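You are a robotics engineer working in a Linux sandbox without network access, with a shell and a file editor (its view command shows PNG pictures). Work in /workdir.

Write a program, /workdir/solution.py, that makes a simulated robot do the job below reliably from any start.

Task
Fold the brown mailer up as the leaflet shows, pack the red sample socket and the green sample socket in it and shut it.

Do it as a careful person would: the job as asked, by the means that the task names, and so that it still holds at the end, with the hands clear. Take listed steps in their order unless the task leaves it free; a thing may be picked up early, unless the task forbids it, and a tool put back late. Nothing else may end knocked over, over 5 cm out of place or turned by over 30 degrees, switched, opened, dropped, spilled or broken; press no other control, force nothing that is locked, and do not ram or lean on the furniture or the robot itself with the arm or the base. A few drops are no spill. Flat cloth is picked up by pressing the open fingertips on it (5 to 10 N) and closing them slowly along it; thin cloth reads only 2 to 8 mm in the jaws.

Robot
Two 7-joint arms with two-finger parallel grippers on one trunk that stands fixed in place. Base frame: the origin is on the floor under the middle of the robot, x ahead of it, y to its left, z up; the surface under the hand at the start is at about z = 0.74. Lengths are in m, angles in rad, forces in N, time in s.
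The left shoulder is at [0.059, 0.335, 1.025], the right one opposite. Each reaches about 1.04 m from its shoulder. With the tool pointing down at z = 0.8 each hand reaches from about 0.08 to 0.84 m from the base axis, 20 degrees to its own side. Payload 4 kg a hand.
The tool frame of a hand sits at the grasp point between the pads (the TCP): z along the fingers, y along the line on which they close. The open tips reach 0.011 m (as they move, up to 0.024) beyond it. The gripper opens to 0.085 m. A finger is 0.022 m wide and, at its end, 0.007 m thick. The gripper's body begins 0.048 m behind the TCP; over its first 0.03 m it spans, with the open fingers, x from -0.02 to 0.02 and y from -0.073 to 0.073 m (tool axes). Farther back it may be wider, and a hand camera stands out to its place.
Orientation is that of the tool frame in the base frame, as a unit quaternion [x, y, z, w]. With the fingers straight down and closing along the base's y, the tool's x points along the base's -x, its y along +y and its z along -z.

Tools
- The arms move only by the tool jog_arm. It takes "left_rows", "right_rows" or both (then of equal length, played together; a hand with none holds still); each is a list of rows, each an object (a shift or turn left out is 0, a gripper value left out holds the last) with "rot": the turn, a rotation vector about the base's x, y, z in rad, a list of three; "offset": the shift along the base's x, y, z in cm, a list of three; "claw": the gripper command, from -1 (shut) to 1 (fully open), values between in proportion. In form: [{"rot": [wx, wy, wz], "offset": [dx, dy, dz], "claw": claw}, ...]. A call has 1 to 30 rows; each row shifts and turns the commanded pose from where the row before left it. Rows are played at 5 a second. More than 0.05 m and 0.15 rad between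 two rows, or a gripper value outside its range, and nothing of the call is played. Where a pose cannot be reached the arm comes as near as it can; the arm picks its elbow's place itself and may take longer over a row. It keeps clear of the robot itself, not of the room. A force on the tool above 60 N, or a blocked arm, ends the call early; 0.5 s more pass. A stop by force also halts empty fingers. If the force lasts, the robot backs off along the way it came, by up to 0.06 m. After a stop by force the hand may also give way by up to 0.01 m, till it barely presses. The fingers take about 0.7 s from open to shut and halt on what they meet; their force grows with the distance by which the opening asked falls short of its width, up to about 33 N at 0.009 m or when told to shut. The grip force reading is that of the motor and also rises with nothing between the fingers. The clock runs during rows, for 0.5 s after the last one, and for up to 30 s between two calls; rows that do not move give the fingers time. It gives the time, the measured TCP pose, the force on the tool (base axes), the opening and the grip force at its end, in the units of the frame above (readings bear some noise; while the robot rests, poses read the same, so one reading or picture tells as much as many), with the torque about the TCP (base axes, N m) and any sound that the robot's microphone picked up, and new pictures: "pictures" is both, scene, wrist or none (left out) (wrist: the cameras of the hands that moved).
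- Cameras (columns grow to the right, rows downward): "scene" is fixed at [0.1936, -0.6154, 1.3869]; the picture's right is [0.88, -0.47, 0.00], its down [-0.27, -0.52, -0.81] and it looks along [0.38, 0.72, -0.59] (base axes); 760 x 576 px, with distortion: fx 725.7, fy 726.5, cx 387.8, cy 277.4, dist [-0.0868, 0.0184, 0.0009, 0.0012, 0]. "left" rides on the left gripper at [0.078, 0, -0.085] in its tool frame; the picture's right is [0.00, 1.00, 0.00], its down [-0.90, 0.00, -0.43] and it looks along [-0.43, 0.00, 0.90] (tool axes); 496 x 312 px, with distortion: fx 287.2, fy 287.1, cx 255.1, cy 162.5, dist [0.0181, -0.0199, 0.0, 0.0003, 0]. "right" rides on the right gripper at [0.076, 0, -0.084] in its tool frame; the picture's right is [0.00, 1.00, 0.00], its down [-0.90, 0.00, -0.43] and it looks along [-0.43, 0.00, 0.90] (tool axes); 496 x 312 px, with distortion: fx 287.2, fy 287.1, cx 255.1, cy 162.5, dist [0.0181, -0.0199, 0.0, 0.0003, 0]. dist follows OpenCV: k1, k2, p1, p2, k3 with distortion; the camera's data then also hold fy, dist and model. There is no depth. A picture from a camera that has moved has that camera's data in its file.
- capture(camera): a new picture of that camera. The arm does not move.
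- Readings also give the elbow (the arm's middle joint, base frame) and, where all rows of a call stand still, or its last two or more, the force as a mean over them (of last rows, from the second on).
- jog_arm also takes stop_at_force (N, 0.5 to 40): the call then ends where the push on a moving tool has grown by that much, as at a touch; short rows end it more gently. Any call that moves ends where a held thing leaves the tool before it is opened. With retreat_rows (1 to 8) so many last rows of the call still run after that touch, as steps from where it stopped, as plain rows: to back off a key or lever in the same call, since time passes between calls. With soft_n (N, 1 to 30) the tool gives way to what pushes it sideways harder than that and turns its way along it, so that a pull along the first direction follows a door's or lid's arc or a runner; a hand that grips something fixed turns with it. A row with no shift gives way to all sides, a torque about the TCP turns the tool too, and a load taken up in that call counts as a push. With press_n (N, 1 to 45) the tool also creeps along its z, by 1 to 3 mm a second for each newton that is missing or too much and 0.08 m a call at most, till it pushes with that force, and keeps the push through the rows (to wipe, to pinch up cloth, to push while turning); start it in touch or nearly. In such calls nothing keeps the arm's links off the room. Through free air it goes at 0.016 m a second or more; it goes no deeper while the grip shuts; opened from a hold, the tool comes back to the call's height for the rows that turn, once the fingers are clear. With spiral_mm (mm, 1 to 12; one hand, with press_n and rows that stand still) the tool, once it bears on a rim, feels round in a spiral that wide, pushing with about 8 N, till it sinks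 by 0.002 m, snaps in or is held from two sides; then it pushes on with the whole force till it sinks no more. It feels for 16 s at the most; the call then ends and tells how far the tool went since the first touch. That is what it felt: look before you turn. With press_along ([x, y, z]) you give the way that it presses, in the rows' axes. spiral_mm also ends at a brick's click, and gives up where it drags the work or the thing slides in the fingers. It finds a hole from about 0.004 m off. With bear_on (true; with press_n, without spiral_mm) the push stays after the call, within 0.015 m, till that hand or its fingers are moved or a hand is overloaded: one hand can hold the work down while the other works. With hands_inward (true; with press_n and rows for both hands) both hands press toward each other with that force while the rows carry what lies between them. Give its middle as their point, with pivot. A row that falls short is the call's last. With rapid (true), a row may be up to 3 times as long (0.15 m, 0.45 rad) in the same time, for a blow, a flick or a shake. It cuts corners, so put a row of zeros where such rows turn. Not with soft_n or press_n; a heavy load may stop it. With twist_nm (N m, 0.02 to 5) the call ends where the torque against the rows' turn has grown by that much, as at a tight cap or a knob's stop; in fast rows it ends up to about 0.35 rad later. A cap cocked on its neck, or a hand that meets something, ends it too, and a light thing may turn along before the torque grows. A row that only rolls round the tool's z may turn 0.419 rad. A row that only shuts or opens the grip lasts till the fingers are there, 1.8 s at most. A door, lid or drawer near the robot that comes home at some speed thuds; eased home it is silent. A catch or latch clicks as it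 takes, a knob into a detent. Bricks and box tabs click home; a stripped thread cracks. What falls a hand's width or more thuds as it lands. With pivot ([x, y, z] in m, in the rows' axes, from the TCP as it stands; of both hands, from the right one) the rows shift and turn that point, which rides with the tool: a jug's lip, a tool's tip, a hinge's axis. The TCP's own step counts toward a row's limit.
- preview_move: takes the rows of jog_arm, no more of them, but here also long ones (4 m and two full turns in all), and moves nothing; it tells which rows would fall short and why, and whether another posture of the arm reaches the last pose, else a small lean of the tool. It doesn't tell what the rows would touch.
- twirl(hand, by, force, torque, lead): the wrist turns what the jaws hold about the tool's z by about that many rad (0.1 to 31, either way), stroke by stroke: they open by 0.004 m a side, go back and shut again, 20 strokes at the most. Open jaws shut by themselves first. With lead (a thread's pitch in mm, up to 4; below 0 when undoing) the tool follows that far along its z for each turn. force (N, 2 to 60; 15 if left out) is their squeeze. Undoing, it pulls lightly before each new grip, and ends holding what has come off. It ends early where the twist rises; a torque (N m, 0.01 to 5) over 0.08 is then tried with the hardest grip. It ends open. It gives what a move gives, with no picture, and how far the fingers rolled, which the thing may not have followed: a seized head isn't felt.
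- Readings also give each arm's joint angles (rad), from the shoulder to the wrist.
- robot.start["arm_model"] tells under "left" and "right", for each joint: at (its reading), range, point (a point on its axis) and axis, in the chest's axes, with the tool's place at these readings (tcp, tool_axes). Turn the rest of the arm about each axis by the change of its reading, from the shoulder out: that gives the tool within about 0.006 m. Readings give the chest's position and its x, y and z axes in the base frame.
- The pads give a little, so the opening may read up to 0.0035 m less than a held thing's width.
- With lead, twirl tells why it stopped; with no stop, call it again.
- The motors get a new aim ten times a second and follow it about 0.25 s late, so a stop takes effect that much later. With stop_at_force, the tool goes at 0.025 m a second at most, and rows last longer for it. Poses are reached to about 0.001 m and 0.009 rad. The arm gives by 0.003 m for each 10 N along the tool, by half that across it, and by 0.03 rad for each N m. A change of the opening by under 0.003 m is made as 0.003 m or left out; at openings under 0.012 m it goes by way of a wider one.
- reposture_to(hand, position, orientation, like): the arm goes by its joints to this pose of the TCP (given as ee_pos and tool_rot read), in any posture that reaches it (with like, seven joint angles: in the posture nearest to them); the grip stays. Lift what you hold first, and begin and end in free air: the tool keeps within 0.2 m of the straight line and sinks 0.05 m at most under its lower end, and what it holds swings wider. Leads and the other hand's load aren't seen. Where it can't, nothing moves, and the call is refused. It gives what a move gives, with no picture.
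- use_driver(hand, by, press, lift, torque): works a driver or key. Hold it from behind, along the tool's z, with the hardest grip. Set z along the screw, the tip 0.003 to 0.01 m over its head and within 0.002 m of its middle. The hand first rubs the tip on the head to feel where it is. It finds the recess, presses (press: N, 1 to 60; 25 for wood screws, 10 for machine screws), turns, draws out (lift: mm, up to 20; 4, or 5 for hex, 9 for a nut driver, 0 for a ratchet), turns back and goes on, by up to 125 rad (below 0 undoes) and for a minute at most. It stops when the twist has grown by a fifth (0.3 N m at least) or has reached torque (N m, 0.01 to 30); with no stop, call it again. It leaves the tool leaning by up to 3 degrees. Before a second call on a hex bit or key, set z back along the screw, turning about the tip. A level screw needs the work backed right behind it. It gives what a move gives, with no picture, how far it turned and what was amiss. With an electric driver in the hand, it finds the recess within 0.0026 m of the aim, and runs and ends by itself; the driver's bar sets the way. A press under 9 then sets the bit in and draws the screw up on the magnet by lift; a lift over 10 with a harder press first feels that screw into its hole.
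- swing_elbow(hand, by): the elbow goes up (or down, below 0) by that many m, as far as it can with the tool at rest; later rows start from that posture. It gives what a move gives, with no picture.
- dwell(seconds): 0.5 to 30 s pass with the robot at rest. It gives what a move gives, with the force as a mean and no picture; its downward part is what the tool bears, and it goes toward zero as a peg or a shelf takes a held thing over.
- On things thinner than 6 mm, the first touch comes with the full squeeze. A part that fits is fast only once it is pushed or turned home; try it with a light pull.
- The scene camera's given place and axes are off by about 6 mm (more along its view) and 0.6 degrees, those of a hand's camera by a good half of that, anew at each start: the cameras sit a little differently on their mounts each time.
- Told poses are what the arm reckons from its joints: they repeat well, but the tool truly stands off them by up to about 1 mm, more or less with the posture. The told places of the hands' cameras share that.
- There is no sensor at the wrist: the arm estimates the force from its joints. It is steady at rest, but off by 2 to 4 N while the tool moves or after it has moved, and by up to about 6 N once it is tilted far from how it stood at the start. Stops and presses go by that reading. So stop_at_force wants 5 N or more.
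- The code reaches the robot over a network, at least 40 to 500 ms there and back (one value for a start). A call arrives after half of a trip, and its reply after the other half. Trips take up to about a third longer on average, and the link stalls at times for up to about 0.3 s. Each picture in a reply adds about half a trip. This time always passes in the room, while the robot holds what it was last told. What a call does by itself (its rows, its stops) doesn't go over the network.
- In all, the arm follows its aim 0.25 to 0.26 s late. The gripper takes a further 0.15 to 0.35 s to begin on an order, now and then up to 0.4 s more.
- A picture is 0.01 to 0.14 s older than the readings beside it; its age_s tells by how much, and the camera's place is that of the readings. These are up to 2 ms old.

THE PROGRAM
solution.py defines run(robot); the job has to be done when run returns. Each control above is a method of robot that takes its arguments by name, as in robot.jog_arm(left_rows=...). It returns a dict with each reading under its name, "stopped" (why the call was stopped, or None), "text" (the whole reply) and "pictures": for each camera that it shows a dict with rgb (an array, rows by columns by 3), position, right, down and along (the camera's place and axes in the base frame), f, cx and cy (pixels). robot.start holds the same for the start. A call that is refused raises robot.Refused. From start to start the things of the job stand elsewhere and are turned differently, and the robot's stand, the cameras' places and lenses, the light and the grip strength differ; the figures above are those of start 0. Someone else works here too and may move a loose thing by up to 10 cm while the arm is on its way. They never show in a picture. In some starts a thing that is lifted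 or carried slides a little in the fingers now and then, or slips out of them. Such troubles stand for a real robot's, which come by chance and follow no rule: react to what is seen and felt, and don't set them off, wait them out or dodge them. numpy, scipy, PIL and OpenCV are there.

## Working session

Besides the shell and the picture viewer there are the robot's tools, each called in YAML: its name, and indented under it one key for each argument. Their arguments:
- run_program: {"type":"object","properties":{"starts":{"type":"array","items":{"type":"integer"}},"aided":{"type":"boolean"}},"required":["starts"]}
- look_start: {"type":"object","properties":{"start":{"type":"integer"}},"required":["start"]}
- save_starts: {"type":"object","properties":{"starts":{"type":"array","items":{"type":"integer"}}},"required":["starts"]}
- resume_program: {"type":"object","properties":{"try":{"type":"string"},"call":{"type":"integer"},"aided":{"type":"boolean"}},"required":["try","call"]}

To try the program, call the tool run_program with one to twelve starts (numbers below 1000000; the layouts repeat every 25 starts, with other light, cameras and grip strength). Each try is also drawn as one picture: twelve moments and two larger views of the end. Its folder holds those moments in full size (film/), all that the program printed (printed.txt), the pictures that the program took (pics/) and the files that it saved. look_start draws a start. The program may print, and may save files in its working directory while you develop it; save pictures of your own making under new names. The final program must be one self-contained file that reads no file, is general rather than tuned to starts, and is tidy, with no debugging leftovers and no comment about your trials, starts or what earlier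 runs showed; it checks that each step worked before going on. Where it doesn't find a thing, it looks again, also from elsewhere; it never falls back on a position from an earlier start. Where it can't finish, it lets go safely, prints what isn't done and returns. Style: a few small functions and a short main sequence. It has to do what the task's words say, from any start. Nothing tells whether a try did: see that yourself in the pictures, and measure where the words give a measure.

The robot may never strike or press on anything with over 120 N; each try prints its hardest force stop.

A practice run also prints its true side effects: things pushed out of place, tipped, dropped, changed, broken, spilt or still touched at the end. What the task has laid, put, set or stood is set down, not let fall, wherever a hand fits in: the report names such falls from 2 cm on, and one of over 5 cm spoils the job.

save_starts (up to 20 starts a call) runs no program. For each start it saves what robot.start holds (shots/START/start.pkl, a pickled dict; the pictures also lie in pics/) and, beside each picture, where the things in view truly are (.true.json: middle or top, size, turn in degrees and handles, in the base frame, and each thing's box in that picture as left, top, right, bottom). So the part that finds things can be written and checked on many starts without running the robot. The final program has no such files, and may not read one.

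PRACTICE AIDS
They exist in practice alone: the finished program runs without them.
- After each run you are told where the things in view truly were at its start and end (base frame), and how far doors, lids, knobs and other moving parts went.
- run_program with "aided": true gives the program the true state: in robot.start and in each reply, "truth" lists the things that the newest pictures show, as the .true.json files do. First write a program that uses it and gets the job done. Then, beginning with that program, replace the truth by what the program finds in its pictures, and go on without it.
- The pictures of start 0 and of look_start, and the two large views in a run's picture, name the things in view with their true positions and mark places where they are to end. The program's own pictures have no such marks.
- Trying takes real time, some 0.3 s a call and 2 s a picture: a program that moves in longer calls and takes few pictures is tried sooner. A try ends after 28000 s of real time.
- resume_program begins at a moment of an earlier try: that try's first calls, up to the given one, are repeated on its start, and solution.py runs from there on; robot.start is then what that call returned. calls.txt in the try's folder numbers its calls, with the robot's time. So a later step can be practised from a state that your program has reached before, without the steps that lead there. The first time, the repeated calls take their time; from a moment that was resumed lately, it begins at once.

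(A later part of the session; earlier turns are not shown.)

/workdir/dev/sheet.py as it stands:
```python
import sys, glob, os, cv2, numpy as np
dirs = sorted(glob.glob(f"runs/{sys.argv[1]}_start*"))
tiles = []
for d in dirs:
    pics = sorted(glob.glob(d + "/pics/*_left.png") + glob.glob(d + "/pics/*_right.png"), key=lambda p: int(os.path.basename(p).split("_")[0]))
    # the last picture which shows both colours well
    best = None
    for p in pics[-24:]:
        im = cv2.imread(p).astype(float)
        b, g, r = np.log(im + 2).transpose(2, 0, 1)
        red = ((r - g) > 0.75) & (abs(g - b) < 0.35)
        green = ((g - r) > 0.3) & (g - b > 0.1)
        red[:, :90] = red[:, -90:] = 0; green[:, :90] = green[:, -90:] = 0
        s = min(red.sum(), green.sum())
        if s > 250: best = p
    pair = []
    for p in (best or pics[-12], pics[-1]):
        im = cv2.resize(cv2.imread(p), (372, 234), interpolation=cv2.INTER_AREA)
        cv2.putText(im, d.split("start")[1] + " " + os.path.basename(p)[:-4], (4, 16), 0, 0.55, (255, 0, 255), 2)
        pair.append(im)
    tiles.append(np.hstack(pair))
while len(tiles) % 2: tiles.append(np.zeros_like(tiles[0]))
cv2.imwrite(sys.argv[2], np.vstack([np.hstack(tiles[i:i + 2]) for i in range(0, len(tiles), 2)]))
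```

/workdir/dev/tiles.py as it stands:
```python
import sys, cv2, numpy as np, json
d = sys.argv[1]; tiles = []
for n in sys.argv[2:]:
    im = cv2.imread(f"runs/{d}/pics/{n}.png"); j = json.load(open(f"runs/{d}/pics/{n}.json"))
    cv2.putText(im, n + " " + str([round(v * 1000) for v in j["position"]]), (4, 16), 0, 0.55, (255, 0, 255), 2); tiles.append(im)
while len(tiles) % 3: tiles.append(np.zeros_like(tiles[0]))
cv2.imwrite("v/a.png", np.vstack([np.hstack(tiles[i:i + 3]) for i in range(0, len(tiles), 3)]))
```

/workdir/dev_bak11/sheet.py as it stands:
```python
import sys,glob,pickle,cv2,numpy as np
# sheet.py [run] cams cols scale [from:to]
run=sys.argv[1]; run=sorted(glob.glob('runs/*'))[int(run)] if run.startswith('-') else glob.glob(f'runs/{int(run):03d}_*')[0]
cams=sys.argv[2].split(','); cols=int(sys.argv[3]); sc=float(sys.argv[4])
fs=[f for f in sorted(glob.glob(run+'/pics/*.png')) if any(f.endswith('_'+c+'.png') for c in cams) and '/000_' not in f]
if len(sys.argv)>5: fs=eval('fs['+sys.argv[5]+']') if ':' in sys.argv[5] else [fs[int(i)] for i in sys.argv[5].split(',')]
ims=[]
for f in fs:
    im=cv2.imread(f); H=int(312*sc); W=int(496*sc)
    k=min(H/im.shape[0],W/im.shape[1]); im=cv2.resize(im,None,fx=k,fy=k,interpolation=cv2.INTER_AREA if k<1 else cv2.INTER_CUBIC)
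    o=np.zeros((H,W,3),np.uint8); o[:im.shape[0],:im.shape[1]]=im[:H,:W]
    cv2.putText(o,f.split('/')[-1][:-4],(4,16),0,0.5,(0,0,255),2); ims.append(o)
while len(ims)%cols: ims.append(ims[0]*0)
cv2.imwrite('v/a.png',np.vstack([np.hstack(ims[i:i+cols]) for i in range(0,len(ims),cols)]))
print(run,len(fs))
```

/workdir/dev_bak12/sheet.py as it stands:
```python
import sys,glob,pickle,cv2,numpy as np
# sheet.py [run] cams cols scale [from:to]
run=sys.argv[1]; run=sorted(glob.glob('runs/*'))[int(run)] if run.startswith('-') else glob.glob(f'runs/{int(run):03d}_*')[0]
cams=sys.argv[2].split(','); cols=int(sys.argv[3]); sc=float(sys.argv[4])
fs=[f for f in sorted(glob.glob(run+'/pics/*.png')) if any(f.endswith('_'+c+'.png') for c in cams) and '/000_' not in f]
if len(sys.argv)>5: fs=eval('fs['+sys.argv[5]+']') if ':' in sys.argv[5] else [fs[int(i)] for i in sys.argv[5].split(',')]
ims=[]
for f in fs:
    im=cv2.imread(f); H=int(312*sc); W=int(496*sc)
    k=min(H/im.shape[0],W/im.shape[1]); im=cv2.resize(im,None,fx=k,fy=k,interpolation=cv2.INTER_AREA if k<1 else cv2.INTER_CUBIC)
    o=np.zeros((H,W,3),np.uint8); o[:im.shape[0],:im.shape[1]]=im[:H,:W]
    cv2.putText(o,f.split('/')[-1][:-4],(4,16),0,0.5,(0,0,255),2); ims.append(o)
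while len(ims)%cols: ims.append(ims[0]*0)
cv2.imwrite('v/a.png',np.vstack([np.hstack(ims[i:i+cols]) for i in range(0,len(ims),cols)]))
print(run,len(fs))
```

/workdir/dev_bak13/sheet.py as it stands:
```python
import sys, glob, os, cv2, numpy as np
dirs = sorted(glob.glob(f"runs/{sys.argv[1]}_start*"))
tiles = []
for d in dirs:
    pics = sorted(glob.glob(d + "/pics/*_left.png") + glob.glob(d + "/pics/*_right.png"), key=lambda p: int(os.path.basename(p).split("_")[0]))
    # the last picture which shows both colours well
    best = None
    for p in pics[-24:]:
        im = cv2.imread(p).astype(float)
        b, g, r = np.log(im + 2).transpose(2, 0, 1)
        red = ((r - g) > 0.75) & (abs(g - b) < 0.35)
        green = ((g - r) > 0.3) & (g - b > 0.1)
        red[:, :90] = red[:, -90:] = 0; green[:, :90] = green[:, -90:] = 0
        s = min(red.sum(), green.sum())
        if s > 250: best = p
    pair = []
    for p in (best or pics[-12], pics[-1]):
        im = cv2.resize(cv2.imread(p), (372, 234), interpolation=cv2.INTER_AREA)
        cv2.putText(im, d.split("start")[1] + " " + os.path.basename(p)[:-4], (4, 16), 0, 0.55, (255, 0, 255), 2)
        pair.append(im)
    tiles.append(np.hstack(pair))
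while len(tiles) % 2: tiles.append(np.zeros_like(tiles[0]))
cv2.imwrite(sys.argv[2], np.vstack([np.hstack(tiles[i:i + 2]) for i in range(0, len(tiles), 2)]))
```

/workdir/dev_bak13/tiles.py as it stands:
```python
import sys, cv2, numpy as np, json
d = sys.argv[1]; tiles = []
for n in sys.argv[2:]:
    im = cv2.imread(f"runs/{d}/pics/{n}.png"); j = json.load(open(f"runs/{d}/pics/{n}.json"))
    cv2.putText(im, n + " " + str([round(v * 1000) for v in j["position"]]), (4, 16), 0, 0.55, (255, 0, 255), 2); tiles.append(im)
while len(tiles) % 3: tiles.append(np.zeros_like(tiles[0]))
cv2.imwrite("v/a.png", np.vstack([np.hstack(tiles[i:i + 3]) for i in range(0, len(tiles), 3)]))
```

```bash
cd /workdir; cmp solution.py solution_clean2.py && echo same; python3 dev/sheet.py 071 v/sheet071.png; python3 - <<'EOF'
import glob, os
print(" ".join(os.path.basename(p) for p in sorted(glob.glob("/workdir/runs/071_start335/pics/*.png"))[-60:]))
EOF
```

```text
same
153_left.png 154_right.png 156_left.png 157_right.png 173_left.png 174_right.png 176_left.png 177_right.png 208_left.png 209_right.png 211_left.png 212_right.png 240_left.png 241_right.png 243_left.png 244_right.png 247_left.png 248_right.png 251_left.png 253_left.png 255_left.png 257_left.png 264_left.png 265_right.png 268_left.png 269_right.png 271_left.png 273_left.png 275_left.png 277_left.png 290_left.png 291_right.png 293_left.png 294_right.png 296_left.png 297_right.png 300_right.png 303_right.png 305_right.png 307_right.png 318_left.png 319_right.png 322_left.png 323_right.png 340_left.png 341_right.png 343_left.png 344_right.png 361_left.png 362_right.png 364_left.png 365_right.png 382_left.png 383_right.png 385_left.png 386_right.png 400_left.png 401_right.png 403_left.png 404_right.png
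```

View /workdir/v/sheet071.png

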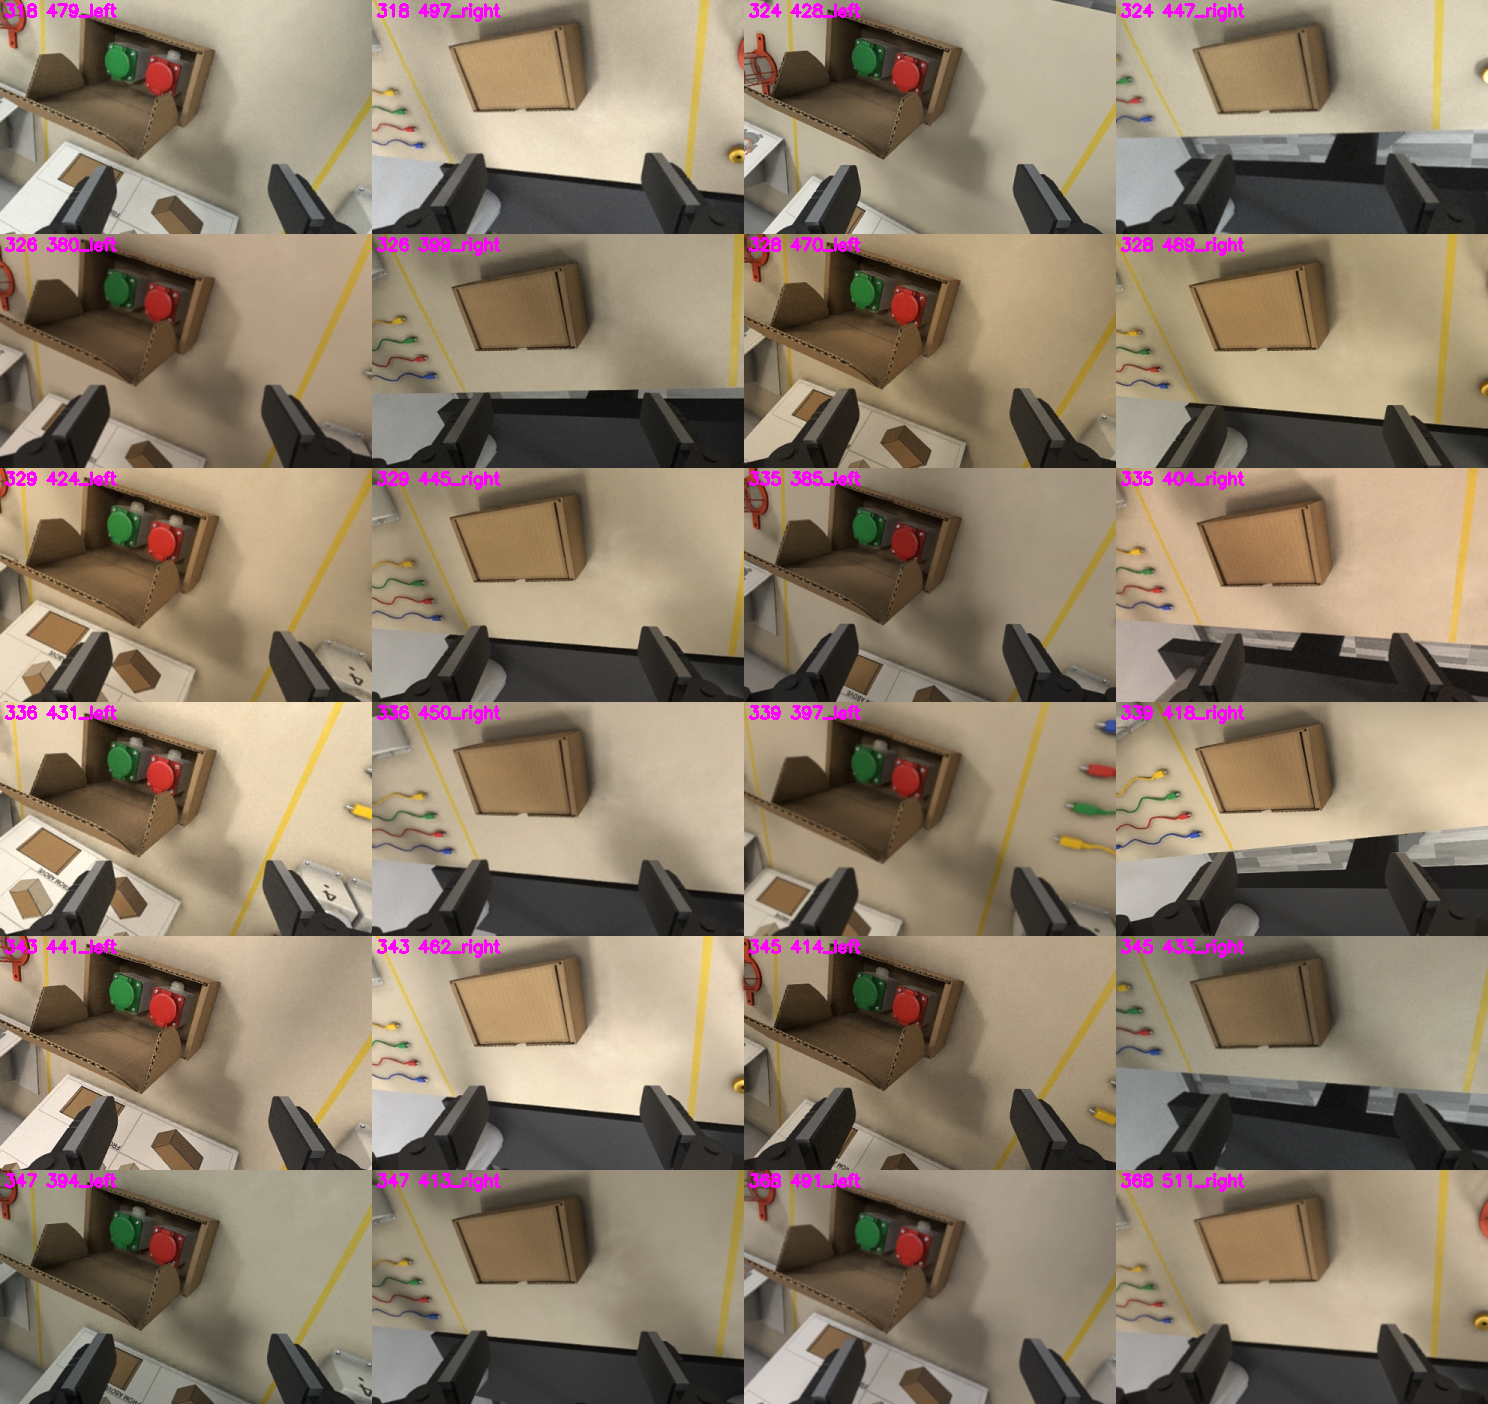

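```bash
cd /workdir; for s in 318 343 368; do echo "== $s"; awk '{printf "%s%s ", (substr($4,1,1)=="r" ? "REP@" $1 : substr($4,1,1)), ""}' runs/071_start$s/calls.txt | tr -d ' ' | fold -w 200; echo; done; cmp solution.py runs/071_start347/solution.py && echo "tested file is in place"; grep -n "open(\|truth\|pickle\|imwrite\|import " solution.py; grep -n "print(" solution.py; python3 dev/tiles.py 071_start335 257_left 264_left 271_left
```

```text
== 318
jREP@2jREP@4jccjccjccjccjccjjccjjccjjccjjccjjREP@38jjjjjjccjccjjjjjjjjjdjjjccjccjccjjccjjccjjccjjccjjREP@89jjjjjjjjdjjjccjccjjjjjjjdjjjccjccjccjjccjjccjjccjjccjjREP@144jjjjjjjjjjccjccjjjjjjjdjjjdjjjcc
jccjjjjjjdjjjdjjjccjccjREP@200jjjjjjjjjjjjdjjjccjccjREP@223jjjjjjjjjjdjjjccjccjjjjjjjdjjjjjjdjjjjjdjjjjccjccjREP@274jjjjjjjjdjjjjjjdjjjjjdjjjjccjccjcjcjcjcjjjjjjjjjjjccjccjcjcjcjcjcjcjcjjjjjjjjjjccjcc
jREP@360jjjjjjjjjjccjccjjjjjjsjjjjjjjjjccjccjjjjjjjdjjjjjccjccjjjjjjdjjjjjccjccjjjjjjjdjjjjccjcc
== 343
jREP@2jREP@4jccjccjccjccjccjjccjjccjjccjjccjjREP@38jjjjjjjccjccjjjjjjjjjdjjjccjccjREP@70jjjjjjjjjjdjjjccjccjjjjjjjdjjjccjccjREP@107jjjjjjjjjccjccjjjjjjjdjjjdjjjccjccjREP@143jjjjjjjjdjjjdjjjccjccjREP@1
66jjjjjjjjjjjdjjjccjccjREP@188jjjjjjjjjjdjjjccjccjREP@209jjREP@212jjjjjjjjdjjjjjjdjjjjjdjjjjccjccjjjjjjjdjjjjjjdjjjjjdjjjjccjccjcjcjcjcjcjcjjjjjjjjjjjccjccjcjcjcjcjjjjjjjjjjccjccjjjjjjjjjccjccjjjjjjsj
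jjjjjjjjccjccjjjjjjjdjjjjjccjccjjjjjjdjjjjjccjccjREP@396jjjjjjjdjjjjccjcc
== 368
jREP@2jccjccjccjccjccjjccjjccjjccjjREP@32jjjjjjjccjccjjjjjjjjjdjjjccjccjccjjccjjccjjccjjREP@80jjjjjjjjjdjjjccjccjjjjjjjdjjjccjccjccjjccjjccjjccjjREP@132jjjjjjjjjjccjccjREP@149jjjjjjjjdjjjdjjjccjccjREP
@172jjjjjjjdjjjdjjjccjjREP@192jjccjREP@198jjjjjjjjjjjdjjjccjjREP@218jjccjREP@224jjjjjjjjjjdjjjccjccjREP@245jjREP@248jjjjjjjdjjjjjjdjjjjjdjjjjccjccjREP@280jjjjjjjjjjdjjjjjjdjjjjjdjjjjccjccjcjcjcjcjjjjj
jjjjjjccjccjREP@339jjcjcjcjcjjjjjjjjjjccjccjjjjjjjjjccjccjREP@379jjjjjjjjsjjjjjjjjjccjccjREP@404jjjjjjjjdjjjjjccjccjjjjjjdjjjjjccjccjREP@442jjjjjjjdjjjjccjcc
tested file is in place
7:from contextlib import suppress
9:import cv2
10:import numpy as np
11:from scipy.ndimage import binary_fill_holes
12:from scipy.spatial.transform import Rotation
1118:            print("A step broke off:", trouble)
1217:            print(f"Stopped: {trouble}. Not done: {', '.join(list(STAGES)[number:])}.")
1219:    print("The mailer is folded, packed and shut.")
```

View /workdir/v/a.png

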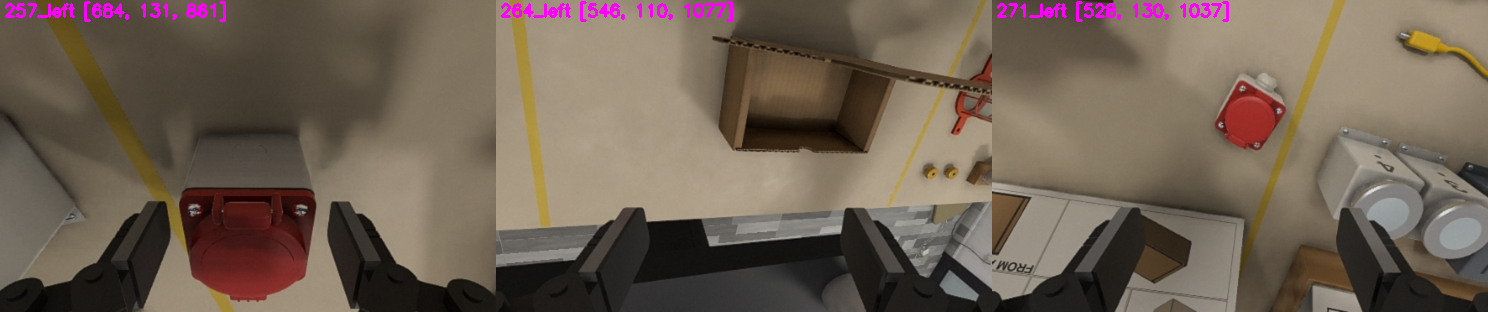

